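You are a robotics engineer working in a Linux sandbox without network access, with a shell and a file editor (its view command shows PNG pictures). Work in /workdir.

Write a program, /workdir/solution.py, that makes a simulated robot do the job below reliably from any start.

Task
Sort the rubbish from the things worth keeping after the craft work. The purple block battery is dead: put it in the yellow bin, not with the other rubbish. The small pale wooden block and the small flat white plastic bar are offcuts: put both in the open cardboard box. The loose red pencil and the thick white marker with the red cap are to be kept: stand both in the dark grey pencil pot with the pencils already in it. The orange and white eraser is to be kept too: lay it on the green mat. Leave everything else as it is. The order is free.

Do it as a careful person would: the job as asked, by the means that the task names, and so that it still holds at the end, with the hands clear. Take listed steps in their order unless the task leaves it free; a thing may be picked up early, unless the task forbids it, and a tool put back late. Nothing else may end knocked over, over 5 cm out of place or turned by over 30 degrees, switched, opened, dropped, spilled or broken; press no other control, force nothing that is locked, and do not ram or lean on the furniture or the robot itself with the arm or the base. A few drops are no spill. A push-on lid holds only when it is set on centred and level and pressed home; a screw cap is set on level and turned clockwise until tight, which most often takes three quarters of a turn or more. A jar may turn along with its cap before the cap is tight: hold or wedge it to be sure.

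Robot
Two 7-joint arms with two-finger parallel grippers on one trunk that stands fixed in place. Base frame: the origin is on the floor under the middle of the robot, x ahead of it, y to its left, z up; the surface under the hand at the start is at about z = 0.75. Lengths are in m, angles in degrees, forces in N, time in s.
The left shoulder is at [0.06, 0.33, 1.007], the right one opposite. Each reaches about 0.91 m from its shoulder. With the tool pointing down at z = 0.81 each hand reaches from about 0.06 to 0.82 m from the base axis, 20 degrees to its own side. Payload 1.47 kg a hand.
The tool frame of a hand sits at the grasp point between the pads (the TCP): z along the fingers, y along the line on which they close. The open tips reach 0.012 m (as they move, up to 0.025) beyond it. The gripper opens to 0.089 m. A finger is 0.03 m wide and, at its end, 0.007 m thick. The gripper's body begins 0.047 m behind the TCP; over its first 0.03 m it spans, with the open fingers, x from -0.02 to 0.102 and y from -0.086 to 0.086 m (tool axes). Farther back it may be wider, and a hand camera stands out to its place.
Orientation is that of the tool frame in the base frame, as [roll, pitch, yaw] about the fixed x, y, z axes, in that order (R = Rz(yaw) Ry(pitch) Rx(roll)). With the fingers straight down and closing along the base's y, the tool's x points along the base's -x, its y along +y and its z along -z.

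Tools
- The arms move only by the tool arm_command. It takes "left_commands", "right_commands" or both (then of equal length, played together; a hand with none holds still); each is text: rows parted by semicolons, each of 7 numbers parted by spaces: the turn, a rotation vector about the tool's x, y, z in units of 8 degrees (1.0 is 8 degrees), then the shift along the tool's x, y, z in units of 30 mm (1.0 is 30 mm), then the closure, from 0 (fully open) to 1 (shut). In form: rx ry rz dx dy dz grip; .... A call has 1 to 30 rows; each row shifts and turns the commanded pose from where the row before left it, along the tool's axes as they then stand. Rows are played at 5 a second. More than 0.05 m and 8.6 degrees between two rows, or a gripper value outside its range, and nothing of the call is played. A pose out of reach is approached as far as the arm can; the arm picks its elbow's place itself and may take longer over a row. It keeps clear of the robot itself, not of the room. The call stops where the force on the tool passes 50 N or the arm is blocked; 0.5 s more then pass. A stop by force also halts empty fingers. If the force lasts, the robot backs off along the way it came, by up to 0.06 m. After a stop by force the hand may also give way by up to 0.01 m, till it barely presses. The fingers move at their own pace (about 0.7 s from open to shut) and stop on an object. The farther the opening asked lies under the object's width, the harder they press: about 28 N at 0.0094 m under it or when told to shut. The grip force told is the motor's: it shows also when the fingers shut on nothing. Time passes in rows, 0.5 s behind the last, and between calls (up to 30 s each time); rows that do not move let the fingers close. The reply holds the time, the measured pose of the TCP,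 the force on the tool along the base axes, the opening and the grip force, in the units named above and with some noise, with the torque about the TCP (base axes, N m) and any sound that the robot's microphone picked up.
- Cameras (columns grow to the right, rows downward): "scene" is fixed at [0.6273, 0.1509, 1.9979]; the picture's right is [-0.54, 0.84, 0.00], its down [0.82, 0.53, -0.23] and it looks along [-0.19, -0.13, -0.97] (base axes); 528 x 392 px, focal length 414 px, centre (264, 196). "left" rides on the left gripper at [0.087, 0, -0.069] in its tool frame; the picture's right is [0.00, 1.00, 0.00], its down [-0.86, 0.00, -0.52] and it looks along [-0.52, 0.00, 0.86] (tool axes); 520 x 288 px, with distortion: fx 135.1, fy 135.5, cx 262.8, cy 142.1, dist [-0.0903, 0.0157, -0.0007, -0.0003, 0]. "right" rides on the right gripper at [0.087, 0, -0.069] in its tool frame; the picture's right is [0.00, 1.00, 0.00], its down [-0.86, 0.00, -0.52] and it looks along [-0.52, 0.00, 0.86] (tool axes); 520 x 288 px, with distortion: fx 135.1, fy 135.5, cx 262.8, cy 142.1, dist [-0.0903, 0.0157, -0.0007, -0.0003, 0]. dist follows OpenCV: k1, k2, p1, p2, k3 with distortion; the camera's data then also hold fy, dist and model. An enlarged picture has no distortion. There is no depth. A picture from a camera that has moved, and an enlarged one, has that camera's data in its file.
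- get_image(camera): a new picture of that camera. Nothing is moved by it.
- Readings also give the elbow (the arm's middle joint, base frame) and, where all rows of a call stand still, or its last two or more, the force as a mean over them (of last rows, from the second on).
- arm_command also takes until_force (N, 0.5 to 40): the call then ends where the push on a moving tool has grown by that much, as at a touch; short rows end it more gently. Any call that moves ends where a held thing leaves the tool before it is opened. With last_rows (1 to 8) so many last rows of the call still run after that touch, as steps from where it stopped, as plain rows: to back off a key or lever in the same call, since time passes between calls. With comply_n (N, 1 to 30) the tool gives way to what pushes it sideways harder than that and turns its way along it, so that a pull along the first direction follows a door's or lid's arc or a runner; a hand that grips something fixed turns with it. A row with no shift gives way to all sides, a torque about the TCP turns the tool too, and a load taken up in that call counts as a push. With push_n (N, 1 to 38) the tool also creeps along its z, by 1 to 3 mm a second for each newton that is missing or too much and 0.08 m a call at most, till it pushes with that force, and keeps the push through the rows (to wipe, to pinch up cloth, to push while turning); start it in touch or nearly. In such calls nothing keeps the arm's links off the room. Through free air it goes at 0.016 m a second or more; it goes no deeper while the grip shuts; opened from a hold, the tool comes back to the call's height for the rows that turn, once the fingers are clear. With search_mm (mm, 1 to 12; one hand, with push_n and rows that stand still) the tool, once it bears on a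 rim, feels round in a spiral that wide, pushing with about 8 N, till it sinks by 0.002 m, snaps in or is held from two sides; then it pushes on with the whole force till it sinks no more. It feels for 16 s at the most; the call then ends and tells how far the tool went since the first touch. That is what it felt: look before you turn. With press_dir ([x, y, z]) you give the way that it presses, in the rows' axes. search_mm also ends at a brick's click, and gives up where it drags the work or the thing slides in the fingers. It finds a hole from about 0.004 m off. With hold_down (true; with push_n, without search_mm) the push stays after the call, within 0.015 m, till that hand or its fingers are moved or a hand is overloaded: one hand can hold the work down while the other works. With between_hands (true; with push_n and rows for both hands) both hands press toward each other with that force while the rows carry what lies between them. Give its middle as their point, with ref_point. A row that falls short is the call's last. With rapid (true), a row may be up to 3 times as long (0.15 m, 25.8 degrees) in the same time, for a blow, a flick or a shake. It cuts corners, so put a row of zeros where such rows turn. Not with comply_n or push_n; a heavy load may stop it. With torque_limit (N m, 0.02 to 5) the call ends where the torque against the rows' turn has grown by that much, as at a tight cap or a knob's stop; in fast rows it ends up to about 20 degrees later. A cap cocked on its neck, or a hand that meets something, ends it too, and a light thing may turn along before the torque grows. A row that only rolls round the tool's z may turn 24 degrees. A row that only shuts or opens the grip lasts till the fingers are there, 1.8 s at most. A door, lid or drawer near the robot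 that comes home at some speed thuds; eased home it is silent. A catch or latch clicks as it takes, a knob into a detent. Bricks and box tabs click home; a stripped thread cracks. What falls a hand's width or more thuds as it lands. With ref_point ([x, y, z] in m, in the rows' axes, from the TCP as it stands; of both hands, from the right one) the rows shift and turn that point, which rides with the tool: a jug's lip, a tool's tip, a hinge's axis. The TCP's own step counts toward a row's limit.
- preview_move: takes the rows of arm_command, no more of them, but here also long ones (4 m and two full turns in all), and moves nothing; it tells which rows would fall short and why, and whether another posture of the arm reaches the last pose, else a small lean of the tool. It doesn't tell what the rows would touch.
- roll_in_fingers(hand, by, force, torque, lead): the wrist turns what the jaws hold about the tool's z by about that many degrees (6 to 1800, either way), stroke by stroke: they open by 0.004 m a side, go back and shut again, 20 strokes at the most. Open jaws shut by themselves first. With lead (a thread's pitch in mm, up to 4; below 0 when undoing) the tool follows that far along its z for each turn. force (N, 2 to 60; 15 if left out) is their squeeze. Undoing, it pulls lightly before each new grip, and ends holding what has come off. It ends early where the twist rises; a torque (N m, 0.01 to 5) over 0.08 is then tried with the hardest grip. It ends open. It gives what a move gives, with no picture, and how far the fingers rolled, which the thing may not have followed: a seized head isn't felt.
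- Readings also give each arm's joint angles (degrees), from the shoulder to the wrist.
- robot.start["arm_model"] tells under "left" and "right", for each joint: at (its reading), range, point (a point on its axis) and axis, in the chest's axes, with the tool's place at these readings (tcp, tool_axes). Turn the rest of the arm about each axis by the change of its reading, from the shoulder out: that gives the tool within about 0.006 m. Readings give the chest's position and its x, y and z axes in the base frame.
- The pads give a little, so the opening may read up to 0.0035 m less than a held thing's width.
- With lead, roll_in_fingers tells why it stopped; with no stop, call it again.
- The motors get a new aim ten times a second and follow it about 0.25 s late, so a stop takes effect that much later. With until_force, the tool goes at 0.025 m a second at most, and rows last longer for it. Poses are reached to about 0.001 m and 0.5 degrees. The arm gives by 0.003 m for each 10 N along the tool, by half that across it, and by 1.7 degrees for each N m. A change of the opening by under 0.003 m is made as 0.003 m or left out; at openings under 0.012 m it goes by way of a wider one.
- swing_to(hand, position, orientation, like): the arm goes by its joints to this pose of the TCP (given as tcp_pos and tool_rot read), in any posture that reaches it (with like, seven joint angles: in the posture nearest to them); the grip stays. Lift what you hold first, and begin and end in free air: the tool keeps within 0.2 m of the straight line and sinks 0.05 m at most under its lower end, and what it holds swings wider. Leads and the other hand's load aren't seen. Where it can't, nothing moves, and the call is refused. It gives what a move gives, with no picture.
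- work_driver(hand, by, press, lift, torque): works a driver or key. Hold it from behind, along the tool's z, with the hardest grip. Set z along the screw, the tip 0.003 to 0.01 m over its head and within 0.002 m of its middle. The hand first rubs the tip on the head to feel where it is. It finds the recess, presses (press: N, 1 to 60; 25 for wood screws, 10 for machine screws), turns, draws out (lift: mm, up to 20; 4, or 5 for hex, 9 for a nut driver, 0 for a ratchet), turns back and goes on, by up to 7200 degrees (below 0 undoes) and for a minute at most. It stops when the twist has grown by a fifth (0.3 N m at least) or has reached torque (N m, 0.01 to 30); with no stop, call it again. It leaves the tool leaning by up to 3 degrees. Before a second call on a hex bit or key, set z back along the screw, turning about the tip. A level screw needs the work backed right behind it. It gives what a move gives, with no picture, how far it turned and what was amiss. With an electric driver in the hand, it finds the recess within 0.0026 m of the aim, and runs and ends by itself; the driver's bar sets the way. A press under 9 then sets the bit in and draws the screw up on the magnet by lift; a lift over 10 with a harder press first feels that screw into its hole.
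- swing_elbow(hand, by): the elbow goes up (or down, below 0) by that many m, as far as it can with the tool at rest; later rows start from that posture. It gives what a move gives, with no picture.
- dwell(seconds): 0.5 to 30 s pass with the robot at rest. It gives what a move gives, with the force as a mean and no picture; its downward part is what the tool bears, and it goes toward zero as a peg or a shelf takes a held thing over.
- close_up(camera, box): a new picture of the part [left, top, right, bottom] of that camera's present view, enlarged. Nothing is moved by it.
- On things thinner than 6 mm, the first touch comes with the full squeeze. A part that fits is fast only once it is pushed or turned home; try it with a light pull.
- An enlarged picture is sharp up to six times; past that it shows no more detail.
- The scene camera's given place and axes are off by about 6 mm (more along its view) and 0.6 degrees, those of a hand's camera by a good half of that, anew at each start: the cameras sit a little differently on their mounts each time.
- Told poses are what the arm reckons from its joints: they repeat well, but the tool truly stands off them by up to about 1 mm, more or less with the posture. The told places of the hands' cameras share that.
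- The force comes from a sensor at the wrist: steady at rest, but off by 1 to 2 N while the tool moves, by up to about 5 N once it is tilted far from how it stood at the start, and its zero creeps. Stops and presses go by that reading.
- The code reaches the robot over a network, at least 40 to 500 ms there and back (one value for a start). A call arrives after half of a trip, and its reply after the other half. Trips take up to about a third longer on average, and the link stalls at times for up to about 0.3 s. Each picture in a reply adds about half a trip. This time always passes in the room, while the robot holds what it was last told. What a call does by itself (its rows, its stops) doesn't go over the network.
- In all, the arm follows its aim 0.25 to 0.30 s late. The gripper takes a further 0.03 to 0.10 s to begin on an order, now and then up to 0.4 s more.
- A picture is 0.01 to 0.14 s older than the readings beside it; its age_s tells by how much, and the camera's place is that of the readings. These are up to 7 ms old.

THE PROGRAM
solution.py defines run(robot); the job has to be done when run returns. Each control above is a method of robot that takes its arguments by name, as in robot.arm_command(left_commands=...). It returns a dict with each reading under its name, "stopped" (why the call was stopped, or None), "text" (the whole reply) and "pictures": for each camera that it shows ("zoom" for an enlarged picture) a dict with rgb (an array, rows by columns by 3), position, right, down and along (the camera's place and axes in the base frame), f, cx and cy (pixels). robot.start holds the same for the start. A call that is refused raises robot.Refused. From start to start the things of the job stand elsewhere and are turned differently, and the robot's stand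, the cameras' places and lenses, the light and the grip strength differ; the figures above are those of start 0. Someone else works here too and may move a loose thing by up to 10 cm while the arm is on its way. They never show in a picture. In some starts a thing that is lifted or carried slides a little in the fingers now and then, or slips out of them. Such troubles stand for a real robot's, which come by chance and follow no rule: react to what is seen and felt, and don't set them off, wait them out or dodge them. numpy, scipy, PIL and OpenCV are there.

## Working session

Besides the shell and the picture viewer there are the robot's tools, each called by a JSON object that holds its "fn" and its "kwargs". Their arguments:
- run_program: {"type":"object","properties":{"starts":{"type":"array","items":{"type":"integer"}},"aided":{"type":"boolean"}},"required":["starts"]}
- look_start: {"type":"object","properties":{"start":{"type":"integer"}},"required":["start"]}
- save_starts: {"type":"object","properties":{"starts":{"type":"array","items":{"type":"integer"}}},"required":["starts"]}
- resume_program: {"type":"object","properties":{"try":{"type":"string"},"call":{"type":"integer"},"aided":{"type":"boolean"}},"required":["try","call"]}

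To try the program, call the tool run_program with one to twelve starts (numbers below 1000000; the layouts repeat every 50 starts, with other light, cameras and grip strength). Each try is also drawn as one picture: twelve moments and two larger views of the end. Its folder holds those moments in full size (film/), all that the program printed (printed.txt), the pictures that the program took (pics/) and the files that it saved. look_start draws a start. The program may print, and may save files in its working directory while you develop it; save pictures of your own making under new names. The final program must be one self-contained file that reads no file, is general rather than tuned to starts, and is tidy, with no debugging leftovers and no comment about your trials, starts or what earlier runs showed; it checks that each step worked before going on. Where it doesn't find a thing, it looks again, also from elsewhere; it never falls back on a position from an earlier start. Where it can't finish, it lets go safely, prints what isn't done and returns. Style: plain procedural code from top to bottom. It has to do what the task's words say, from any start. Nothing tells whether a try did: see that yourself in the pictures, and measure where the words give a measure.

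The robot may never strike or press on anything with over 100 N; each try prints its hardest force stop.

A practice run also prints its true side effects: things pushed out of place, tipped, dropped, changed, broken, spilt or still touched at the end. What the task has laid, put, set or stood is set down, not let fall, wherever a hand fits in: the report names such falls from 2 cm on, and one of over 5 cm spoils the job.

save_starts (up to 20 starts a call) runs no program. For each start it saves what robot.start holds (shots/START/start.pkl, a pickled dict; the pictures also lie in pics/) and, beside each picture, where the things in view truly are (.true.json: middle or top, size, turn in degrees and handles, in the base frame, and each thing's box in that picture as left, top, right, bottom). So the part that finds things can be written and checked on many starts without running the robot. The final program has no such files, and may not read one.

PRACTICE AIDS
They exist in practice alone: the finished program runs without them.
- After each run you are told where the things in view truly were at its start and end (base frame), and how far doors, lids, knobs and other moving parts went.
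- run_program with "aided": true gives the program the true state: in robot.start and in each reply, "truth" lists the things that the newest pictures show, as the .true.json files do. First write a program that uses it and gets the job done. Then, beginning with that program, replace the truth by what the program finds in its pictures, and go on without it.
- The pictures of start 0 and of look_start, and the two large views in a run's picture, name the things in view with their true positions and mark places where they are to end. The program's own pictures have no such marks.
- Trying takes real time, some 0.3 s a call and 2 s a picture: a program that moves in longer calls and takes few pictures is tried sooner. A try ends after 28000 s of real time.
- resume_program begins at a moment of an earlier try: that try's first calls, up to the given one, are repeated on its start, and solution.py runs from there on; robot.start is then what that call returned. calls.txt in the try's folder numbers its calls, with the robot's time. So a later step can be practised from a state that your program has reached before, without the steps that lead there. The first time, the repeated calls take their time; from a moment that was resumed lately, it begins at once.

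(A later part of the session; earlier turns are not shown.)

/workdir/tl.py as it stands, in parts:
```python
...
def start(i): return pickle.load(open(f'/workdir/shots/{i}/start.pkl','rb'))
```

{"fn": "run_program", "kwargs": {"starts": [0]}}

```text
start 0: the program ran to its end; ended at 68 s after 52 calls; force stops 0; side effects: none; picture: runs/004_start0/film.png
truly, at the start (base frame, m): block battery middle [0.459, 0.0, 0.774], turned 153.0 degrees; used battery bin middle [0.366, -0.356, 0.812], turned -122.0 degrees; beech block middle [0.3, -0.09, 0.754], turned 48.0 degrees; open cardboard box middle [0.412, 0.487, 0.82], turned -88.0 degrees; acrylic bar middle [0.65, 0.25, 0.755], turned -90.0 degrees; eraser middle [0.392, -0.019, 0.756], turned -90.0 degrees; craft mat middle [0.816, 0.05, 0.751], turned -90.0 degrees; blunt pencil middle [0.38, 0.158, 0.753], turned 147.0 degrees; pencil pot middle [0.53, 0.1, 0.797], turned -90.0 degrees; marker pen middle [0.517, -0.114, 0.759], turned 123.0 degrees; pencil middle [0.518, 0.117, 0.831], turned 153.0 degrees; pencil middle [0.517, 0.097, 0.82], turned -132.0 degrees; pencil middle [0.526, 0.082, 0.828], turned -76.0 degrees; pencil middle [0.535, 0.115, 0.825], turned 107.0 degrees; pencil middle [0.545, 0.088, 0.83], turned -13.0 degrees; pencil middle [0.55, 0.102, 0.83], turned 38.0 degrees
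truly, at the end (base frame, m): block battery middle [0.459, 0.0, 0.774], turned 153.0 degrees; used battery bin middle [0.366, -0.356, 0.812], turned -122.0 degrees; beech block middle [0.3, -0.09, 0.754], turned 48.0 degrees; open cardboard box middle [0.414, 0.486, 0.82], turned -88.0 degrees; acrylic bar middle [0.65, 0.25, 0.755], turned -90.0 degrees; eraser middle [0.392, -0.019, 0.756], turned -90.0 degrees; craft mat middle [0.816, 0.05, 0.751], turned -90.0 degrees; blunt pencil middle [0.38, 0.158, 0.753], turned 147.0 degrees; pencil pot middle [0.53, 0.1, 0.797], turned -90.0 degrees; marker pen middle [0.517, -0.114, 0.759], turned 123.0 degrees; pencil middle [0.518, 0.117, 0.831], turned 153.0 degrees; pencil middle [0.517, 0.097, 0.82], turned -132.0 degrees; pencil middle [0.535, 0.115, 0.825], turned 107.0 degrees; pencil middle [0.526, 0.082, 0.828], turned -76.0 degrees; pencil middle [0.55, 0.102, 0.83], turned 38.0 degrees; pencil middle [0.545, 0.088, 0.83], turned -13.0 degrees
, 0.2] q [61.7, 13.2, -6.9, 136.9, 3.4, 30.4, -128.0] stopped in row 7 (right hand): the force on the tool changed by as much as was asked; the commanded pose now lies on the row's line, as far along as the tool got ['stopped in row 7 (right hand)']
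  dwell [0.3098, 0.021, 0.7757] [0.1, -0.3, 0.1]
right t 42.5 at [0.3095 0.019  0.7896] err [-0.5 -1.  -0.4] 0.5 w 0.0179 0.1 F [0.0, 0.2, -0.4] q [62.1, 10.7, -7.3, 137.3, 1.6, 32.1, -126.4]  []
right grip 0.9 0.008 0.0 [-0.1, 0.2, -0.3]
right t 44.4 at [0.31   0.0207 0.7855] err [0.  0.7 0.5] 0.17 w 0.008 0.0 F [0.2, -0.1, 0.1] q [61.7, 11.5, -7.0, 137.2, 2.6, 31.3, -127.3]  []
right t 46.4 at [0.3101 0.0207 0.7754] err [ 0.1  0.7 25.4] 0.32 w 0.008 0.1 F [0.0, 0.2, 0.4] q [61.2, 13.2, -6.5, 136.9, 3.2, 30.3, -127.9] stopped in row 7 (right hand): the force on the tool changed by as much as was asked; the commanded pose now lies on the row's line, as far along as the tool got ['stopped in row 7 (right hand)']
  dwell [0.3101, 0.0208, 0.7754] [0.2, 0.2, 0.4]
right t 48.3 at [0.3101 0.019  0.7898] err [ 0.1 -1.  -0.2] 0.14 w 0.008 0.0 F [-0.5, 0.2, 0.4] q [61.2, 10.6, -6.7, 137.4, 2.3, 31.9, -127.2]  []
right grip 1 0.0 23.0 [-0.4, 0.1, -0.2]
right t 50.2 at [0.3098 0.0203 0.7846] err [-0.2  0.3 -0.4] 0.17 w 0.0 22.5 F [-0.2, 0.0, 0.5] q [61.2, 11.5, -6.5, 137.3, 2.4, 31.1, -127.2]  []
right t 52.4 at [0.31   0.0204 0.7746] err [ 0.   0.4 24.6] 0.14 w 0.0 22.0 F [-0.4, 0.0, 0.3] q [60.9, 13.1, -6.1, 137.4, 2.8, 29.5, -127.5] stopped in row 7 (right hand): the force on the tool changed by as much as was asked; the commanded pose now lies on the row's line, as far along as the tool got ['stopped in row 7 (right hand)']
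  dwell [0.31, 0.0203, 0.7746] [-0.3, -0.2, 0.3]
right t 54.4 at [0.3096 0.0197 0.7894] err [-0.4 -0.3 -0.6] 0.59 w 0.0 22.4 F [-0.4, 0.0, -0.3] q [60.6, 10.9, -6.0, 136.9, 2.4, 32.6, -127.8]  []
right grip 0.8 0.0179 0.1 [-0.7, 0.0, -0.2]
right t 57.5 at [ 0.3593 -0.1003  0.9999] err [-0.7 -0.3 -0.1] 0.22 w 0.0179 0.0 F [-0.2, 0.2, -0.2] q [51.3, -19.4, -12.3, 130.6, -4.2, 68.6, -138.8]  []
left t 60.4 at [0.3597 0.1958 1.0273] err [-0.3 25.8  7.3] 20.62 w 0.0888 0.1 F [-0.3, -0.4, 0.3] q [107.6, -115.8, -45.6, 145.4, -62.5, 98.9, -175.3]  ['left hand out of reach, approached as far as the arm can']
right t 64.4 at [ 0.3594 -0.1009  1.0012] err [-0.6 -0.9  1.2] 0.37 w 0.0179 0.0 F [-0.3, 0.1, 0.1] q [143.3, -85.7, -53.1, 123.3, -64.1, 117.5, -175.4]  []
right grip 0.0 0.0888 0.1 [-0.1, -0.3, 0.2]
```

```bash
cd /workdir; cut -c1-260 runs/004_start0/printed.txt | grep -v "t [0-9.]* at.*0.78[0-9]*\] err\|0.79 *\] err" | head -60; cat > mont.py <<'E'
import cv2,sys,numpy as np
out,cols=sys.argv[1],int(sys.argv[2]); fs=sys.argv[3:]
ims=[cv2.imread(f) for f in fs]
H=max(i.shape[0] for i in ims);W=max(i.shape[1] for i in ims)
ims=[cv2.putText(cv2.copyMakeBorder(i,0,H-i.shape[0],0,W-i.shape[1],0),f.split('/')[-1][:-4],(4,16),0,0.5,(0,255,255),1) for i,f in zip(ims,fs)]
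while len(ims)%cols: ims.append(ims[0]*0)
cv2.imwrite(out,np.vstack([np.hstack(ims[i:i+cols]) for i in range(0,len(ims),cols)]))
E
python3 mont.py pics/z.png 3 $(ls runs/004_start0/pics/*.png | tail -5)
```

```text
left t 1.4 at [0.36   0.3004 1.0499] err [ 0.   0.4 -0.1] 0.14 w 0.0888 0.1 F [-0.1, -0.1, 0.1] q [66.4, -51.1, -39.5, 132.4, -29.7, 91.3, -141.7]  []
right t 3.7 at [0.3104 0.0207 0.8997] err [ 0.4  0.7 -0.3] 0.22 w 0.0888 0.1 F [-0.2, -0.1, 0.0] q [63.8, -2.4, -9.2, 131.3, -0.6, 51.2, -125.0]  []
right grip 0 0.0888 0.1 [-0.2, -0.1, 0.1]
right t 9.3 at [0.3102 0.0203 0.7624] err [ 0.2  0.3 12.4] 0.0 w 0.0888 0.2 F [0.0, -0.3, 1.0] q [64.3, 15.2, -9.4, 137.3, 5.3, 27.8, -129.4] stopped in row 14 (right hand): the force on the tool changed by as much as was asked; the commanded pose now lies on 
t: 9.3
left_tcp_pos: [0.36, 0.3001, 1.0499]
left_tool_rot: [179.8, 0.0, 179.9]
left_ft_force: [-0.1, 0.0, 0.3]
left_moment: [-0.01, -0.01, 0.01]
left_width: 0.0888
left_finger_force: 0.0
left_joint angles: [66.4, -51.1, -39.4, 132.4, -29.7, 91.2, -141.6]
left_elbow: [0.0102, 0.5288, 1.223]
right_tcp_pos: [0.3102, 0.0203, 0.7624]
right_tool_rot: [-180.0, 0.0, 180.0]
right_ft_force: [0.0, -0.3, 1.0]
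right_moment: [0.02, -0.03, 0.01]
right_width: 0.0888
right_finger_force: 0.2
right_joint angles: [64.3, 15.2, -9.4, 137.3, 5.3, 27.8, -129.4]
right_elbow: [0.1233, -0.219, 1.2761]
right joints allow a turn about the tool's z of: [340.0, -50.0]
chest position: [-0.0, 0.0001, 1.0069]
chest axes: [[1.0, 0.0, 0.0], [0.0, 1.0, 0.0], [0.0, 0.0, 1.0]]
stopped in row 14 (right hand): the force on the tool changed by as much as was asked; the commanded pose now lies on the row's line, as far along as the tool got
  dwell [0.3102, 0.0204, 0.7624] [-0.3, 0.0, 0.5]
right grip 0.3 0.0621 0.0 [-0.3, 0.1, 0.1]
right t 15.9 at [0.3099 0.02   0.7709] err [-0.1  0.  20.9] 0.0 w 0.0621 0.4 F [-0.3, 0.0, 0.5] q [63.8, 13.8, -8.9, 137.4, 4.4, 29.1, -128.7] stopped in row 9 (right hand): the force on the tool changed by as much as was asked; the commanded pose now lies on 
  dwell [0.3099, 0.0201, 0.7709] [-0.3, 0.0, 0.2]
right grip 0.5 0.044 0.1 [0.0, -0.1, 0.1]
right t 22.2 at [0.3103 0.0196 0.7737] err [ 0.3 -0.4 23.7] 0.0 w 0.044 0.1 F [0.1, 0.2, 0.6] q [63.2, 13.2, -8.5, 137.4, 3.9, 29.5, -128.4] stopped in row 8 (right hand): the force on the tool changed by as much as was asked; the commanded pose now lies on th
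  dwell [0.3103, 0.0196, 0.7738] [0.2, 0.3, 0.5]
right grip 0.6 0.036 0.0 [-0.1, 0.4, 0.1]
right t 28.4 at [0.3105 0.0205 0.775 ] err [ 0.5  0.5 25. ] 0.32 w 0.036 0.1 F [-0.3, -0.1, 0.7] q [62.5, 13.4, -7.9, 136.8, 3.9, 30.2, -128.5] stopped in row 8 (right hand): the force on the tool changed by as much as was asked; the commanded pose now lies on
  dwell [0.3095, 0.0202, 0.7748] [-0.2, 0.2, 0.2]
right grip 0.7 0.0269 0.1 [0.0, -0.1, -0.2]
right t 32.3 at [0.3095 0.0196 0.785 ] err [-0.5 -0.4  0. ] 0.17 w 0.0269 0.0 F [-0.3, -0.1, 0.3] q [62.6, 11.4, -7.9, 137.4, 3.0, 31.2, -127.6]  []
right t 34.5 at [0.3098 0.0201 0.7753] err [-0.2  0.1 25.3] 0.51 w 0.0269 0.1 F [0.1, 0.1, 0.5] q [62.2, 13.0, -7.4, 137.3, 3.3, 29.7, -128.4] stopped in row 7 (right hand): the force on the tool changed by as much as was asked; the commanded pose now lies on 
  dwell [0.3098, 0.0201, 0.7753] [0.3, 0.2, 0.2]
right grip 0.8 0.0179 0.0 [-0.1, 0.0, -0.2]
right t 40.5 at [0.3098 0.0209 0.7757] err [-0.2  0.9 25.7] 0.33 w 0.0179 0.1 F [0.0, -0.3, 0.2] q [61.7, 13.2, -6.9, 136.9, 3.4, 30.4, -128.0] stopped in row 7 (right hand): the force on the tool changed by as much as was asked; the commanded pose now lies on
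  dwell [0.3098, 0.021, 0.7757] [0.1, -0.3, 0.1]
right grip 0.9 0.008 0.0 [-0.1, 0.2, -0.3]
right t 46.4 at [0.3101 0.0207 0.7754] err [ 0.1  0.7 25.4] 0.32 w 0.008 0.1 F [0.0, 0.2, 0.4] q [61.2, 13.2, -6.5, 136.9, 3.2, 30.3, -127.9] stopped in row 7 (right hand): the force on the tool changed by as much as was asked; the commanded pose now lies on t
  dwell [0.3101, 0.0208, 0.7754] [0.2, 0.2, 0.4]
right grip 1 0.0 23.0 [-0.4, 0.1, -0.2]
right t 52.4 at [0.31   0.0204 0.7746] err [ 0.   0.4 24.6] 0.14 w 0.0 22.0 F [-0.4, 0.0, 0.3] q [60.9, 13.1, -6.1, 137.4, 2.8, 29.5, -127.5] stopped in row 7 (right hand): the force on the tool changed by as much as was asked; the commanded pose now lies on t
  dwell [0.31, 0.0203, 0.7746] [-0.3, -0.2, 0.3]
right grip 0.8 0.0179 0.1 [-0.7, 0.0, -0.2]
right t 57.5 at [ 0.3593 -0.1003  0.9999] err [-0.7 -0.3 -0.1] 0.22 w 0.0179 0.0 F [-0.2, 0.2, -0.2] q [51.3, -19.4, -12.3, 130.6, -4.2, 68.6, -138.8]  []
left t 60.4 at [0.3597 0.1958 1.0273] err [-0.3 25.8  7.3] 20.62 w 0.0888 0.1 F [-0.3, -0.4, 0.3] q [107.6, -115.8, -45.6, 145.4, -62.5, 98.9, -175.3]  ['left hand out of reach, approached as far as the arm can']
right t 64.4 at [ 0.3594 -0.1009  1.0012] err [-0.6 -0.9  1.2] 0.37 w 0.0179 0.0 F [-0.3, 0.1, 0.1] q [143.3, -85.7, -53.1, 123.3, -64.1, 117.5, -175.4]  []
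right grip 0.0 0.0888 0.1 [-0.1, -0.3, 0.2]
```

View /workdir/pics/z.png

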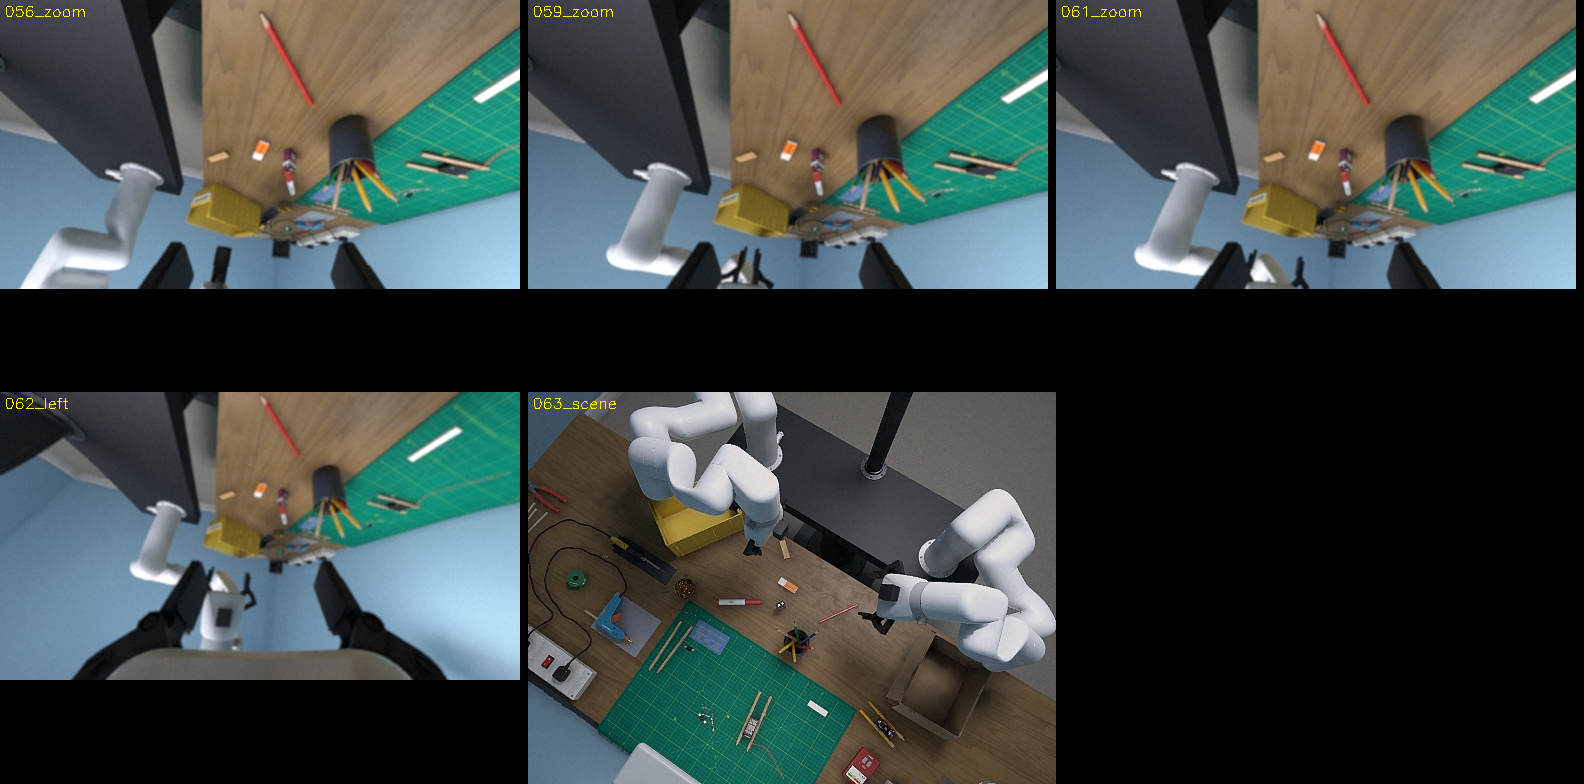

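```bash
cd /workdir; cat > kin.py <<'E'
import numpy as np, cv2
from scipy.spatial.transform import Rotation as Rot
def turn(v): return cv2.Rodrigues(np.asarray(v,float))[0]
def rotvec(R): return cv2.Rodrigues(R)[0].ravel()
def tool(yaw=0,tilt=0):
    return turn([0,0,np.radians(yaw)])@np.diag([-1.,1,-1])@turn([0,np.radians(tilt),0])
def arm(start,h):
    m={k:np.array(v,float) for k,v in start['arm_model'][h].items()}
    C=np.array(start['chest axes']).T; c=np.array(start['chest position'])
    return dict(at=m['at'],range=m['range'],point=m['point']@C.T+c,axis=m['axis']@C.T/np.linalg.norm(m['axis'],axis=1)[:,None],tcp=C@m['tcp']+c,R=Rot.from_matrix(C@m['tool_axes'].T).as_matrix())
def fk(m,q):
    R=np.eye(3);t=np.zeros(3);P=[];A=[]
    for p,a,d in zip(m['point'],m['axis'],np.radians(q-m['at'])):
        P.append(R@p+t);A.append(R@a)
        Q=turn(a*d); t=t+R@(p-Q@p); R=R@Q
    return R@m['tcp']+t,R@m['R'],np.array(P),np.array(A)
def ik(m,q,p,R):
    q=np.array(q,float)
    for i in range(12):
        p0,R0,P,A=fk(m,q)
        e=np.r_[p-p0,0.3*rotvec(R@R0.T)]
        if np.abs(e).max()<3e-4: return q,True
        J=np.vstack([np.cross(A,p0-P).T,0.3*A.T])
        q+=np.degrees(J.T@np.linalg.solve(J@J.T+2e-4*np.eye(6),e))
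    return q,False
def track(m,q,a,b):
    a=np.array(a,float);b=np.array(b,float)
    n=int(max(np.linalg.norm(b[:3]-a[:3])/0.04,np.abs(b[3:]-a[3:]).max()/8))+1
    out=[]
    for s in np.linspace(a,b,n+1)[1:]:
        q,ok=ik(m,q,s[:3],tool(s[3],s[4])); out.append(q)
        if not ok: return q,False,out
    return q,True,out
E
python3 - <<'E'
from kin import *; from tl import *
np.set_printoptions(precision=1,suppress=True,linewidth=150)
s=start(0)
for h,ways in (('right',[[0.31,0.02,0.9,0,0],[0.31,0.02,0.7624,0,0],[0.36,-0.1,1.0,0,0]]),('left',[[0.36,0.3,1.05,0,0]]),
  ('right',[[0.45,0.1,1.0,0,0],[0.5,0.1,1.0,0,-45],[0.49,0.1,0.88,0,-45]]),
  ('right',[[0.45,-0.1,1.0,0,0],[0.45,-0.1,0.9,0,45],[0.45,-0.1,0.78,0,45],[0.45,-0.1,0.78,-90,45],[0.45,-0.1,0.78,-180,45],[0.45,-0.1,0.78,-270,45]]),
  ('right',[[0.45,0.1,1.0,-247,0],[0.54,0.08,1.0,-247,-45],[0.54,0.08,0.88,-247,-45]]),
  ('left',[[0.45,0.1,1.0,0,0],[0.5,0.1,1.0,0,-45],[0.49,0.1,0.88,0,-45]]),
  ('left',[[0.3,0.55,1.1,50,0],[0.0,0.7,1.1,110,0]]),
  ('left',[[0.5,-0.1,1.0,0,0],[0.545,-0.168,0.95,0,0],[0.545,-0.168,0.78,0,0],[0.545,-0.226,0.78,0,0]]),
  ):
    m=arm(s,h);q=m['at'];a=s[h+'_tcp_pos']+[0,0]
    for b in ways:
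        q,ok,_=track(m,q,a,b);a=b; P=fk(m,q)[2];print(h,b,ok,q,'elbow',P[3]*100,'wrist',P[4]*100)
    print()
E
```

```text
right [0.31, 0.02, 0.9, 0, 0] True [  65.4   -2.7  -10.9  131.6   -0.7   51.  -125.1] elbow [  8.5 -30.  130.2] wrist [ 26.6  -4.2 114.7]
right [0.31, 0.02, 0.7624, 0, 0] True [  64.7   15.2   -9.8  137.3    5.5   27.8 -129.5] elbow [ 12.2 -21.9 127.6] wrist [ 26.2  -3.9 100.9]
right [0.36, -0.1, 1.0, 0, 0] True [  57.9  -19.9  -18.1  130.4   -6.5   68.7 -136.8] elbow [  4.6 -38.3 129.9] wrist [ 30.5 -15.2 124.7]

left [0.36, 0.3, 1.05, 0, 0] True [  67.2  -51.6  -39.7  132.4  -30.1   91.6 -141. ] elbow [  1.2  53.2 122. ] wrist [ 30.1  34.8 129.7]

right [0.45, 0.1, 1.0, 0, 0] True [  61.4   21.7  -17.1   84.2    6.5   75.1 -136.3] elbow [ 14.8 -20.1 126.1] wrist [ 39.5   4.7 124.7]
right [0.5, 0.1, 1.0, 0, -45] True [ 79.3  12.5 -28.6 110.4 -48.7  39.3 -93.7] elbow [ 10.5 -22.8 128.3] wrist [ 32.2   2.4 117.1]
right [0.49, 0.1, 0.88, 0, -45] True [ 80.2  23.8 -31.  115.5 -58.6  27.4 -76.1] elbow [ 11.4 -17.7 125.7] wrist [ 32.8   2.6 106.7]

right [0.45, -0.1, 1.0, 0, 0] True [  57.7   -4.9  -26.3  116.3   -2.3   68.1 -147.6] elbow [  9.1 -32.4 130.3] wrist [ 38.6 -14.1 124.7]
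right [0.45, -0.1, 0.9, 0, 45] True [  40.9   38.7  -27.1   80.8   26.6  109.1 -169.3] elbow [ 24.2 -20.4 120.6] wrist [ 57.2 -11.4 112.7]
right [0.45, -0.1, 0.78, 0, 45] True [  40.5   48.7  -25.    84.8   29.6   96.4 -173.6] elbow [ 26.6 -18.3 116.4] wrist [ 57.1 -10.8 100.8]
right [0.45, -0.1, 0.78, -90, 45] True [  46.4   20.3  -31.7  136.2   84.6   53.2 -144. ] elbow [ 17.9 -24.5 126.6] wrist [ 40.5 -23.1  99.8]
right [0.45, -0.1, 0.78, -180, 45] True [  89.5   22.   -53.3  140.2  235.3   14.4 -194.4] elbow [ 10.3 -19.1 126.7] wrist [ 32.8 -11.9 100.7]
right [0.45, -0.1, 0.78, -270, 45] True [  77.5   44.4  -38.1  103.1  352.8   71.5 -225. ] elbow [ 14.2 -10.8 118.7] wrist [39.6  3.6 99.3]

right [0.45, 0.1, 1.0, -247, 0] True [ 56.5  21.2 -11.   84.3   4.1  74.9 112.2] elbow [ 15.3 -20.7 126.2] wrist [ 39.6   4.6 124.7]
right [0.54, 0.08, 1.0, -247, -45] True [29.9 27.7 -5.2 84.  49.9 74.  75.3] elbow [ 22.  -24.3 124.2] wrist [ 53.5  -9.7 118.8]
right [0.54, 0.08, 0.88, -247, -45] True [29.9 35.3 -3.7 90.6 54.4 64.1 64.2] elbow [ 24.6 -22.7 121.6] wrist [ 53.6  -8.6 107.8]

left [0.45, 0.1, 1.0, 0, 0] True [  84.9   -7.3  -52.   116.3   -6.1   68.3 -144.5] elbow [ 10.1  33.9 130.2] wrist [ 38.8  14.4 124.7]
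left [0.5, 0.1, 1.0, 0, -45] True [ 67.2 -17.3 -32.8 139.3 -69.6  33.7 -94.1] elbow [  6.9  38.3 130. ] wrist [ 32.2  17.6 117.1]
left [0.49, 0.1, 0.88, 0, -45] True [ 64.6  -0.3 -34.4 141.7 -96.1  21.1 -61.2] elbow [ 10.5  30.5 130. ] wrist [ 34.1  16.7 108. ]

left [0.3, 0.55, 1.1, 50, 0] True [  44.9  -61.4  -44.7  118.1  -40.8  109.  -126.1] elbow [ -8.3  52.5 118. ] wrist [ 22.4  55.5 134.7]
left [0.0, 0.7, 1.1, 110, 0] True [   9.8  -72.9  -46.7  108.3  -55.1  122.  -114.7] elbow [-19.9  41.4 112.8] wrist [ -5.4  64.7 134.7]

left [0.5, -0.1, 1.0, 0, 0] True [  71.7   34.8  -41.6   71.5   22.5   81.7 -147.8] elbow [ 15.6  15.2 122.5] wrist [ 43.6  -5.9 124.7]
left [0.545, -0.168, 0.95, 0, 0] True [  54.7   61.4  -34.3   29.6   29.7   93.3 -141.5] elbow [ 24.5  12.  110.9] wrist [ 48.5 -12.  119.7]
left [0.545, -0.168, 0.78, 0, 0] True [  62.7   64.1  -34.    56.3   32.9   67.8 -147.4] elbow [ 21.6   9.2 109.6] wrist [ 48.1 -12.7 102.7]
left [0.545, -0.226, 0.78, 0, 0] False [  55.7   74.2  -23.1   32.6   23.1   75.3 -137.1] elbow [ 24.3   9.8 104. ] wrist [ 47.8 -16.3 102.5]
```

```bash
cd /workdir; cat > mlib.py <<'E'
S={}
def note(r):
    if 'left_tcp_pos' in r: S['r']=r
    return r
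def pose(h):
    r=S['r']; return np.array(r[h+'_tcp_pos']), Rot.from_euler('xyz',r[h+'_tool_rot'],degrees=True).as_matrix()
def init(robot):
    note(robot.start)
    for h in ('left','right'):
        S[h]=np.r_[pose(h)[0],0,0]; S[h+'g']=0
def move(robot,h,way,step=0.04,**kw):
    p,R=pose(h); a=np.r_[p,S[h][3:]]; rs=[]
    for b in way:
        b=np.array(b,float)
        n=int(max(np.linalg.norm(b[:3]-a[:3])/step,np.linalg.norm(b[3:]-a[3:])/7.5))+1
        for s in np.linspace(a,b,n+1)[1:]:
            Q=tool(*s[3:]); rs.append(' '.join('%.5f'%v for v in [*np.degrees(rotvec(R.T@Q))/8,*(R.T@(s[:3]-p)/0.03),S[h+'g']])); p,R=s[:3],Q
        a=b
    for i in range(0,len(rs),30):
        r=note(robot.arm_command(**{h+'_commands':';'.join(rs[i:i+30])},**kw))
        if r['stopped']: break
    S[h]=a
    p,Q=pose(h)
    print(h,'t',r['t'],'at',p,'err',np.round((p-a[:3])*1e3,1),round(np.degrees(np.linalg.norm(rotvec(R.T@Q))),2),'w',r[h+'_width'],r[h+'_finger_force'],'F',r[h+'_ft_force'],'q',np.round(r[h+'_joint angles']).astype(int),'ez',r[h+'_elbow'][2], [k for k in r if not k.startswith(('left_','right_','chest','left joints','right joints')) and k not in ('t','text','stopped','truth','pictures')])
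    return r
def grip(robot,h,w):
    g=1-w/0.089
    S[h+'g']=g
    r=note(robot.arm_command(**{h+'_commands':'0 0 0 0 0 0 %.4f'%g}))
    print(h,'grip',w,r[h+'_width'],r[h+'_finger_force'],r[h+'_ft_force'])
    return r
def zoom(robot,cam,p,half):
    c=robot.start['pictures'][cam]
    if cam=='scene': d=np.array(p)-c['position']; v=np.array([d@c['right'],d@c['down'],d@c['along']]); W,H=528,392
    else:
        t,R=pose(cam); d=R.T@(np.array(p)-t)-[0.087,0,-0.069]; v=np.array([d[1],d@[-.856,0,-.517],d@[-.517,0,.856]]); W,H=520,288
    u,w=c['cx']+c['f']*v[0]/v[2],c['cy']+c['f']*v[1]/v[2]; r=half*c['f']/v[2]
    return robot.close_up(camera=cam,box=[int(max(0,u-r*W/H)),int(max(0,w-r)),int(min(W,u+r*W/H)),int(min(H,w+r))])['pictures']['zoom']
E
cat kin.py mlib.py > solution.py; cat >> solution.py <<'E'
def vpick(robot,h,x,y,yaw,ztip,w,touch=True):
    grip(robot,h,w)
    move(robot,h,[[x,y,1.0,yaw,0],[x,y,ztip+0.04,yaw,0]])
    if touch:
        move(robot,h,[[x,y,ztip+0.02,yaw,0]],step=0.003,until_force=4)
        move(robot,h,[[x,y,pose(h)[0][2]+0.0015,yaw,0]])
    else: move(robot,h,[[x,y,ztip+0.025,yaw,0]])
    grip(robot,h,0)
    move(robot,h,[[x,y,1.0,yaw,0]])
def opick(robot,h,c,yaw,s,w):
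    u=np.array([np.cos(np.radians(yaw)),np.sin(np.radians(yaw)),0]); R=tool(yaw,45)
    p=np.array([c[0],c[1],0.75])+s*u-R@[-0.015,0,0.025]
    grip(robot,h,w)
    move(robot,h,[[p[0],p[1],1.0,yaw,0],[p[0],p[1],0.95,yaw,45],[p[0],p[1],p[2]+0.015,yaw,45]])
    zoom(robot,h,c,0.08)
    move(robot,h,[[p[0],p[1],p[2]-0.005,yaw,45]],step=0.003,until_force=4)
    move(robot,h,[[p[0],p[1],pose(h)[0][2]+0.001,yaw,45]])
    grip(robot,h,0)
    t,Q=pose(h)
    move(robot,h,[[p[0],p[1],1.05,yaw,45]])
    return t,Q,u
def insert(robot,h,foot,xy,yaw,w):
    R=tool(yaw,-45); p=np.array([xy[0],xy[1],0.753])-R@foot
    move(robot,h,[[p[0],p[1],1.08,yaw,0],[p[0],p[1],p[2]+0.17,yaw,-45],[p[0],p[1],p[2]+0.115,yaw,-45]])
    zoom(robot,'left',[*xy,0.9],0.13); zoom(robot,h,[*xy,0.87],0.07)
    move(robot,h,[[p[0],p[1],p[2]+0.05,yaw,-45]],step=0.004,until_force=4)
    zoom(robot,'left',[*xy,0.87],0.1)
    move(robot,h,[[p[0],p[1],p[2]-0.003,yaw,-45]],step=0.004,until_force=4)
    zoom(robot,'left',[*xy,0.87],0.1)
    grip(robot,h,w)
    q=pose(h)[0]-0.08*R[:,2]
    move(robot,h,[[*q,yaw,-45]],step=0.01)
    move(robot,h,[[q[0],q[1],1.05,yaw,-45],[0.4,-0.15,1.05,yaw,0]])
    zoom(robot,'left',[*xy,0.87],0.1);zoom(robot,'scene',[0.53,0.1,0.85],0.08)
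def run(robot):
    init(robot)
    move(robot,'left',[[0.36,0.35,1.1,0,0]])
    vpick(robot,'right',0.459,0.0,-27,0.783,0.04,False)
    y=-32; u=np.array([np.cos(np.radians(y)),np.sin(np.radians(y))]); p=np.array([0.366,-0.356])+0.035*u
    move(robot,'right',[[*p,1.0,y,0],[*p,0.9,y,0]])
    move(robot,'right',[[*p,0.8,y,0]],step=0.004,until_force=4)
    zoom(robot,'scene',[*p,0.85],0.15)
    grip(robot,'right',0.03)
    move(robot,'right',[[*p,1.0,y,0]])
    move(robot,'left',[[0.5,0.38,1.1,270,0],[0.5,0.33,1.05,270,-25]])
    t,Q,u=opick(robot,'right',[0.517,-0.114,0.759],-237,0.058,0.04)
    insert(robot,'right',Q.T@(np.array([0.517,-0.114,0.759])-0.0675*u-t),[0.53-0.0235,0.1+0.004],0,0.027)
    move(robot,'left',[[0.6,0.45,1.1,270,0]])
    move(robot,'right',[[0.3,0.1,1.05,-213,0]])
    t,Q,u=opick(robot,'right',[0.38,0.158,0.7535],-213,0.05,0.03)
    move(robot,'right',[[0.4,0.0,1.08,-247,0]])
    move(robot,'left',[[0.3,0.25,1.1,320,0]])
    insert(robot,'right',Q.T@(np.array([0.38,0.158,0.7535])-0.069*u-t),[0.53+0.008,0.1-0.023],-247,0.017)
E
```

```text
(no output)
```

{"fn": "run_program", "kwargs": {"starts": [0], "aided": true}}

```text
start 0: the program ran to its end; ended at 122 s after 59 calls; force stops 0; side effects: none; picture: runs/005_start0/film.png
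truly, at the start (base frame, m): block battery middle [0.459, 0.0, 0.774], turned 153.0 degrees; used battery bin middle [0.366, -0.356, 0.812], turned -122.0 degrees; beech block middle [0.3, -0.09, 0.754], turned 48.0 degrees; open cardboard box middle [0.412, 0.487, 0.82], turned -88.0 degrees; acrylic bar middle [0.65, 0.25, 0.755], turned -90.0 degrees; eraser middle [0.392, -0.019, 0.756], turned -90.0 degrees; craft mat middle [0.816, 0.05, 0.751], turned -90.0 degrees; blunt pencil middle [0.38, 0.158, 0.753], turned 147.0 degrees; pencil pot middle [0.53, 0.1, 0.797], turned -90.0 degrees; marker pen middle [0.517, -0.114, 0.759], turned 123.0 degrees; pencil middle [0.518, 0.117, 0.831], turned 153.0 degrees; pencil middle [0.517, 0.097, 0.82], turned -132.0 degrees; pencil middle [0.526, 0.082, 0.828], turned -76.0 degrees; pencil middle [0.535, 0.115, 0.825], turned 107.0 degrees; pencil middle [0.545, 0.088, 0.83], turned -13.0 degrees; pencil middle [0.55, 0.102, 0.83], turned 38.0 degrees
truly, at the end (base frame, m): block battery middle [0.394, -0.379, 0.778], turned 148.0 degrees; used battery bin middle [0.364, -0.362, 0.812], turned -122.0 degrees; beech block middle [0.3, -0.09, 0.754], turned 48.0 degrees; open cardboard box middle [0.412, 0.487, 0.82], turned -88.0 degrees; acrylic bar middle [0.65, 0.25, 0.755], turned -90.0 degrees; eraser middle [0.392, -0.019, 0.756], turned -90.0 degrees; craft mat middle [0.816, 0.05, 0.751], turned -90.0 degrees; blunt pencil middle [0.38, 0.158, 0.753], turned 147.0 degrees; pencil pot middle [0.528, 0.1, 0.797], turned -90.0 degrees; marker pen middle [0.505, 0.104, 0.821], turned 3.0 degrees; pencil middle [0.524, 0.082, 0.828], turned -76.0 degrees; brass wool tin middle [0.57, -0.275, 0.766], turned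 -90.0 degrees; pencil middle [0.543, 0.087, 0.83], turned -8.0 degrees; pencil middle [0.515, 0.097, 0.82], turned -131.0 degrees; pencil middle [0.549, 0.099, 0.831], turned 35.0 degrees; pencil middle [0.518, 0.117, 0.83], turned 138.0 degrees
truly, parts that move: glue gun trigger slides from 0 (shut) to 10 (open) mm: -0 at the start, -0 to -0 on the way, -0 at the end; spare switch button slides from 0 (shut) to 2 (open) mm: -0 at the start, -0 to -0 on the way, -0 at the end
  -30  122  -11   77 -142] ez 1.2959 []
left t 75.2 at [0.6    0.4496 1.1004] err [ 0.  -0.4  0.4] 0.3 w 0.0888 0.0 F [0.2, -0.2, 1.0] q [  9  19 -29  74   9  90  72] ez 1.2701 []
right t 81.8 at [0.2998 0.0992 1.0501] err [-0.2 -0.8  0.1] 0.33 w 0.0272 0.0 F [0.1, -0.5, 0.2] q [ 54   2   7 100   0  77  94] ez 1.2968 []
right grip 0.03 0.0301 0.0 [-0.2, -0.1, 0.0]
right t 85.8 at [0.3333 0.1897 0.9543] err [  1.2   0.6 161. ] 3.42 w 0.0301 0.1 F [-0.6, 0.5, -0.4] q [ 80  34  -4  78 -37  85 118] ez 1.2209 ['right hand out of reach, approached as far as the arm can']
right t 95.7 at [0.3317 0.1902 0.9332] err [ -0.4   1.1 159.9] 3.4 w 0.0301 0.0 F [-0.8, 0.2, 0.0] q [ 37  58  73  77 -83 115 135] ez 1.1491 []
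right t 96.6 at [0.3317 0.1902 0.9332] err [-0.4  1.1 -1. ] 3.4 w 0.0301 0.1 F [-0.5, 0.2, 0.1] q [ 37  58  73  77 -83 115 135] ez 1.1491 ['right hand out of reach, approached as far as the arm can']
right grip 0 0.0 21.8 [-0.4, 0.1, 0.1]
right t 98.7 at [0.3322 0.1902 0.9492] err [ 1.000e-01  1.100e+00 -1.008e+02] 2.01 w 0.0 22.0 F [-0.8, 0.2, 0.0] q [ 38  57  73  75 -83 116 134] ez 1.1539 ['right hand out of reach, approached as far as the arm can']
right t 101.0 at [ 3.994e-01 -4.000e-04  1.080e+00] err [-0.6 -0.4  0. ] 0.5 w 0.0 21.5 F [-0.4, 0.0, -0.2] q [-24  58 114  95 -54 108 151] ez 1.179 []
left t 103.8 at [0.3004 0.2494 1.0985] err [ 0.4 -0.6 -1.5] 0.41 w 0.0888 0.0 F [-0.2, 0.1, 0.4] q [ 19 -43   0 132   0  92 159] ez 1.2561 []
right t 107.4 at [ 0.6055 -0.0822  1.0069] err [ 0.1 -1.1  1.4] 0.36 w 0.0 21.0 F [-0.3, 0.2, 0.2] q [-33  89 113  76 -53  93 119] ez 1.031 []
right t 111.9 at [ 0.6045 -0.0806  0.9406] err [-0.9  0.5  0.1] 0.25 w 0.0 21.9 F [-0.2, 0.4, -0.1] q [-36  95 108  81 -56  89 117] ez 0.9989 []
right t 115.3 at [ 0.6071 -0.0813  0.9299] err [ 1.7 -0.2 42.4] 1.54 w 0.0 21.5 F [-0.1, 0.2, -0.1] q [-37  93 105  83 -55  85 115] ez 1.0059 ['the right forearm leant on something, up to 58 N', 'hardest press of base, trunk or arm so far', 'stops so far', 'stopped in row 8 (right hand)']
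right grip 0.017 0.0168 0.1 [-0.4, 0.3, 0.2]
right t 119.0 at [ 0.6289 -0.1333  0.9869] err [-0.3  0.2  0.3] 0.32 w 0.0168 0.1 F [-0.2, 0.3, 0.1] q [-36  87 109  70 -50  95 111] ez 1.038 ['hardest press of base, trunk or arm so far', 'stops so far']
right t 121.6 at [ 0.4001 -0.1517  1.05  ] err [ 0.1 -1.7  0. ] 0.22 w 0.0168 0.0 F [0.0, 0.0, -0.1] q [-56  65 124 117 -50 105 141] ez 1.1589 ['hardest press of base, trunk or arm so far', 'stops so far']
```

```bash
cd /workdir; head -32 runs/005_start0/printed.txt | cut -c1-220; python3 mont.py pics/z.png 4 $(ls runs/005_start0/pics/*zoom.png | head -8)
```

```text
left t 2.2 at [0.3603 0.3497 1.0995] err [ 0.3 -0.3 -0.5] 0.22 w 0.0888 0.1 F [-0.2, 0.1, 0.1] q [  66  -53  -39  123  -31  101 -146] ez 1.2141 []
right grip 0.04 0.04 0.0 [-0.2, 0.3, 0.0]
right t 6.3 at [4.597e-01 7.000e-04 8.234e-01] err [0.7 0.7 0.4] 0.24 w 0.04 0.0 F [-0.2, 0.3, 0.4] q [  56   21  -18  116    9   44 -120] ez 1.2629 []
right t 7.1 at [ 4.582e-01 -5.000e-04  8.085e-01] err [-0.8 -0.5  0.5] 0.3 w 0.04 0.1 F [-0.3, 0.0, 0.1] q [  56   22  -17  117   10   42 -120] ez 1.259 []
right grip 0 0.0176 27.6 [-0.2, 0.1, 0.2]
right t 10.0 at [ 4.590e-01 -5.000e-04  9.995e-01] err [ 0.  -0.5 -0.5] 0.3 w 0.0176 27.4 F [0.3, 0.2, -0.5] q [  55    8  -16  102    3   70 -115] ez 1.289 []
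right t 13.3 at [ 0.3957 -0.374   0.9002] err [0.  0.5 0.2] 0.28 w 0.0176 28.3 F [0.0, 0.3, -0.2] q [  38  -28  -44  148  -23   55 -136] ez 1.2829 []
right t 18.8 at [ 0.3961 -0.3734  0.8121] err [ 0.4  1.1 12.1] 0.14 w 0.0176 28.2 F [-0.2, 0.0, 0.7] q [  43  -13  -53  154  -18   34 -142] ez 1.3 ['stopped in row 24 (right hand)']
right grip 0.03 0.0296 0.1 [0.0, -0.1, 0.2]
right t 21.7 at [ 0.3959 -0.3746  0.9998] err [ 0.2 -0.1 -0.2] 0.28 w 0.0296 0.1 F [-0.2, 0.1, 0.0] q [  36  -35  -36  136  -20   74 -137] ez 1.2718 []
left t 32.1 at [0.4995 0.3316 1.0497] err [-0.5  1.6 -0.3] 0.36 w 0.0888 0.1 F [0.3, 0.1, 0.4] q [ 15  -6 -26 111  22  80  74] ez 1.3029 []
right grip 0.04 0.0397 0.0 [0.0, 0.1, 0.5]
right t 42.2 at [ 0.4817 -0.059   0.7929] err [ 0.1  0.4 -0.4] 0.29 w 0.0397 0.1 F [-0.4, 0.8, -0.7] q [ 46  32   3 110 -50  66 140] ez 1.229 []
right t 44.6 at [ 0.4811 -0.0591  0.778 ] err [-0.5  0.3  4.7] 0.21 w 0.0397 0.1 F [-0.5, 0.5, -0.1] q [ 47  34   3 110 -51  64 141] ez 1.2231 ['stopped in row 7 (right hand)']
right t 45.5 at [ 0.4816 -0.0604  0.7788] err [ 0.  -1.  -0.2] 0.29 w 0.0397 0.0 F [-0.3, 0.2, -0.5] q [ 47  33   3 110 -51  64 141] ez 1.2239 []
right grip 0 0.02 27.4 [-0.3, 0.6, -0.5]
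right t 48.8 at [ 0.4827 -0.0602  1.0498] err [ 1.1 -0.8 -0.2] 0.45 w 0.02 27.7 F [-0.4, 0.5, -1.2] q [ 47  11   5  98 -43  90 116] ez 1.285 []
right t 58.5 at [0.4875 0.1037 1.0012] err [ 0.9 -0.7  0.3] 0.39 w 0.02 27.8 F [-0.9, 0.1, 0.8] q [ 62  11  -8 110 -54  44 -90] ez 1.285 []
right t 63.0 at [0.4862 0.1041 0.9351] err [-0.4 -0.3 -0.8] 0.29 w 0.02 27.5 F [-0.5, 0.4, 0.9] q [ 66  16 -13 114 -59  37 -81] ez 1.2749 []
right t 66.7 at [0.4864 0.1042 0.8894] err [-0.2 -0.2  6.5] 0.34 w 0.02 28.1 F [-0.6, 0.1, 0.3] q [ 65  21 -14 114 -65  33 -74] ez 1.2632 ['stopped in row 14 (right hand)']
right grip 0.027 0.0272 0.1 [-0.8, 0.2, 0.2]
right t 70.3 at [0.4291 0.1043 0.9456] err [-0.9 -0.3 -0.8] 0.1 w 0.0272 0.1 F [-0.5, 0.2, 0.5] q [ 69  10 -10 119 -60  43 -77] ez 1.2869 []
right t 73.1 at [ 0.4007 -0.1502  1.0503] err [ 0.7 -0.2  0.3] 0.37 w 0.0272 0.0 F [-0.2, 0.1, 0.2] q [  63  -22  -30  122  -11   77 -142] ez 1.2959 []
left t 75.2 at [0.6    0.4496 1.1004] err [ 0.  -0.4  0.4] 0.3 w 0.0888 0.0 F [0.2, -0.2, 1.0] q [  9  19 -29  74   9  90  72] ez 1.2701 []
right t 81.8 at [0.2998 0.0992 1.0501] err [-0.2 -0.8  0.1] 0.33 w 0.0272 0.0 F [0.1, -0.5, 0.2] q [ 54   2   7 100   0  77  94] ez 1.2968 []
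right grip 0.03 0.0301 0.0 [-0.2, -0.1, 0.0]
right t 85.8 at [0.3333 0.1897 0.9543] err [  1.2   0.6 161. ] 3.42 w 0.0301 0.1 F [-0.6, 0.5, -0.4] q [ 80  34  -4  78 -37  85 118] ez 1.2209 ['right hand out of reach, approached as far as the arm can']
right t 95.7 at [0.3317 0.1902 0.9332] err [ -0.4   1.1 159.9] 3.4 w 0.0301 0.0 F [-0.8, 0.2, 0.0] q [ 37  58  73  77 -83 115 135] ez 1.1491 []
right t 96.6 at [0.3317 0.1902 0.9332] err [-0.4  1.1 -1. ] 3.4 w 0.0301 0.1 F [-0.5, 0.2, 0.1] q [ 37  58  73  77 -83 115 135] ez 1.1491 ['right hand out of reach, approached as far as the arm can']
right grip 0 0.0 21.8 [-0.4, 0.1, 0.1]
right t 98.7 at [0.3322 0.1902 0.9492] err [ 1.000e-01  1.100e+00 -1.008e+02] 2.01 w 0.0 22.0 F [-0.8, 0.2, 0.0] q [ 38  57  73  75 -83 116 134] ez 1.1539 ['right hand out of reach, approached as far as the arm can']
right t 101.0 at [ 3.994e-01 -4.000e-04  1.080e+00] err [-0.6 -0.4  0. ] 0.5 w 0.0 21.5 F [-0.4, 0.0, -0.2] q [-24  58 114  95 -54 108 151] ez 1.179 []
```

View /workdir/pics/z.png

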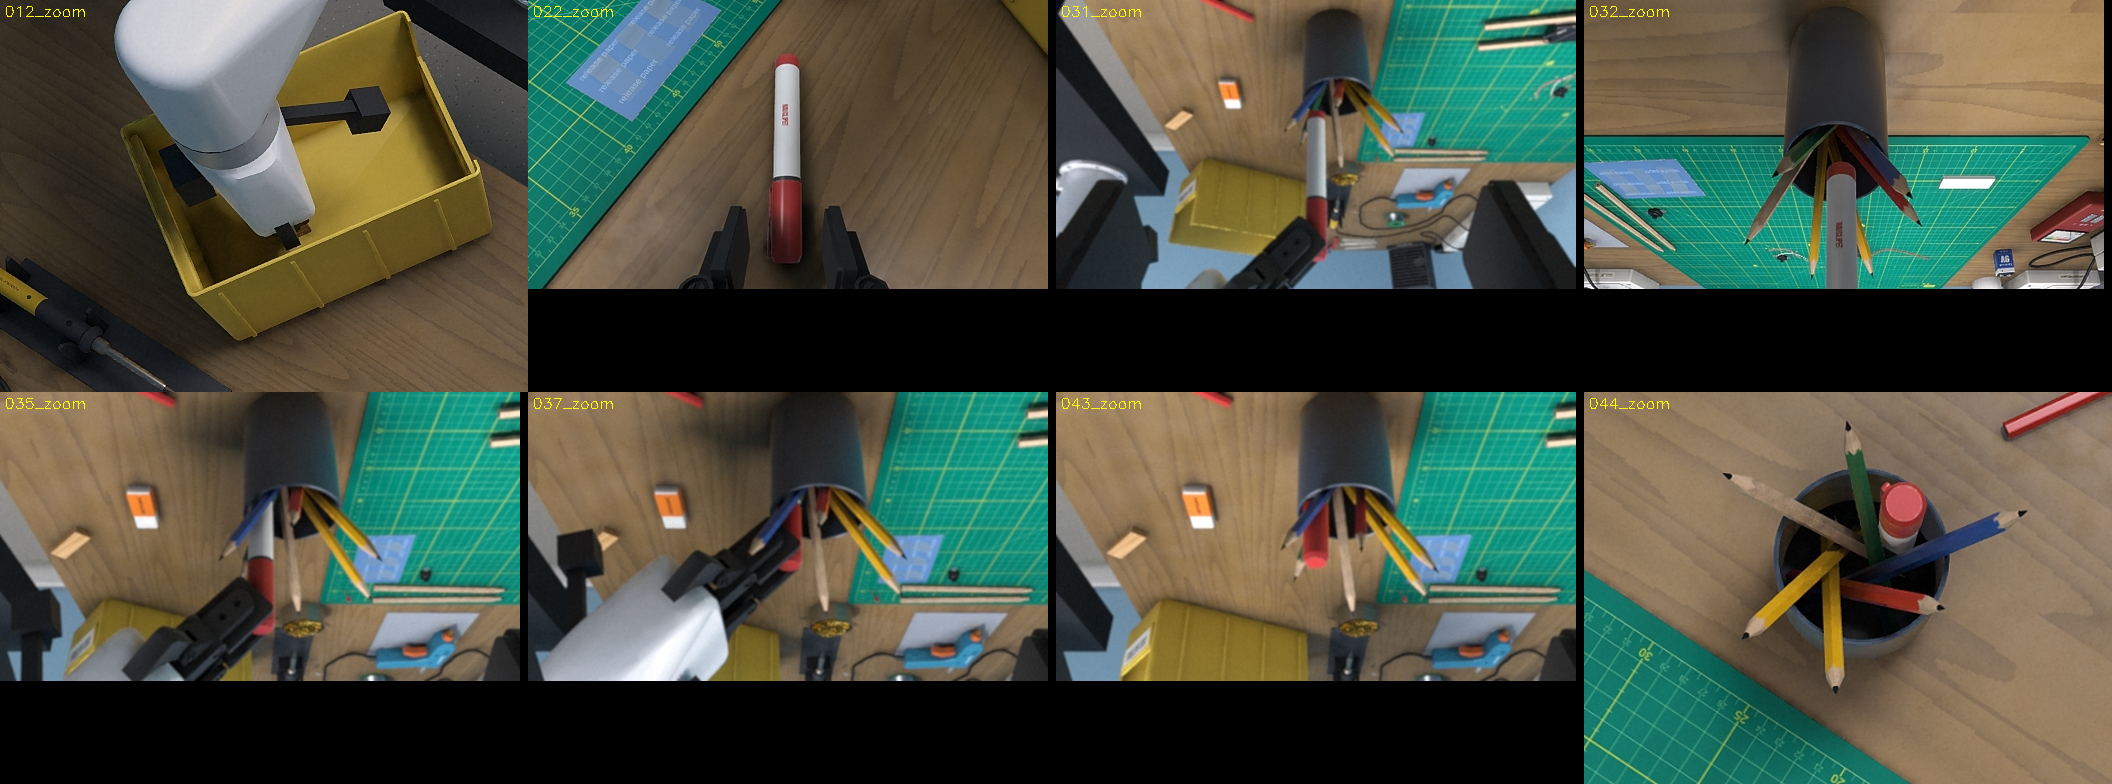

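```bash
cd /workdir; cat kin.py mlib.py > solution.py; cat >> solution.py <<'E'
import pickle
def run(robot):
    init(robot); out=[]
    move(robot,'left',[[0.25,0.55,1.1,40,0]])
    move(robot,'right',[[0.5,-0.1,1.1,-270,0],[0.55,0.1,1.1,-270,-90]])
    def shot():
        t,R=pose('right'); out.append((t,R,zoom(robot,'scene',t-0.11*R[:,2],0.17)))
    shot(); grip(robot,'right',0.018); shot(); grip(robot,'right',0.04); shot()
    for k in range(2):
        note(robot.arm_command(right_commands=';'.join(['0 0 0.9375 0 0 0 0.8']*12))); shot()
    pickle.dump(out,open('hand.pkl','wb'))
E
```

```text
(no output)
```

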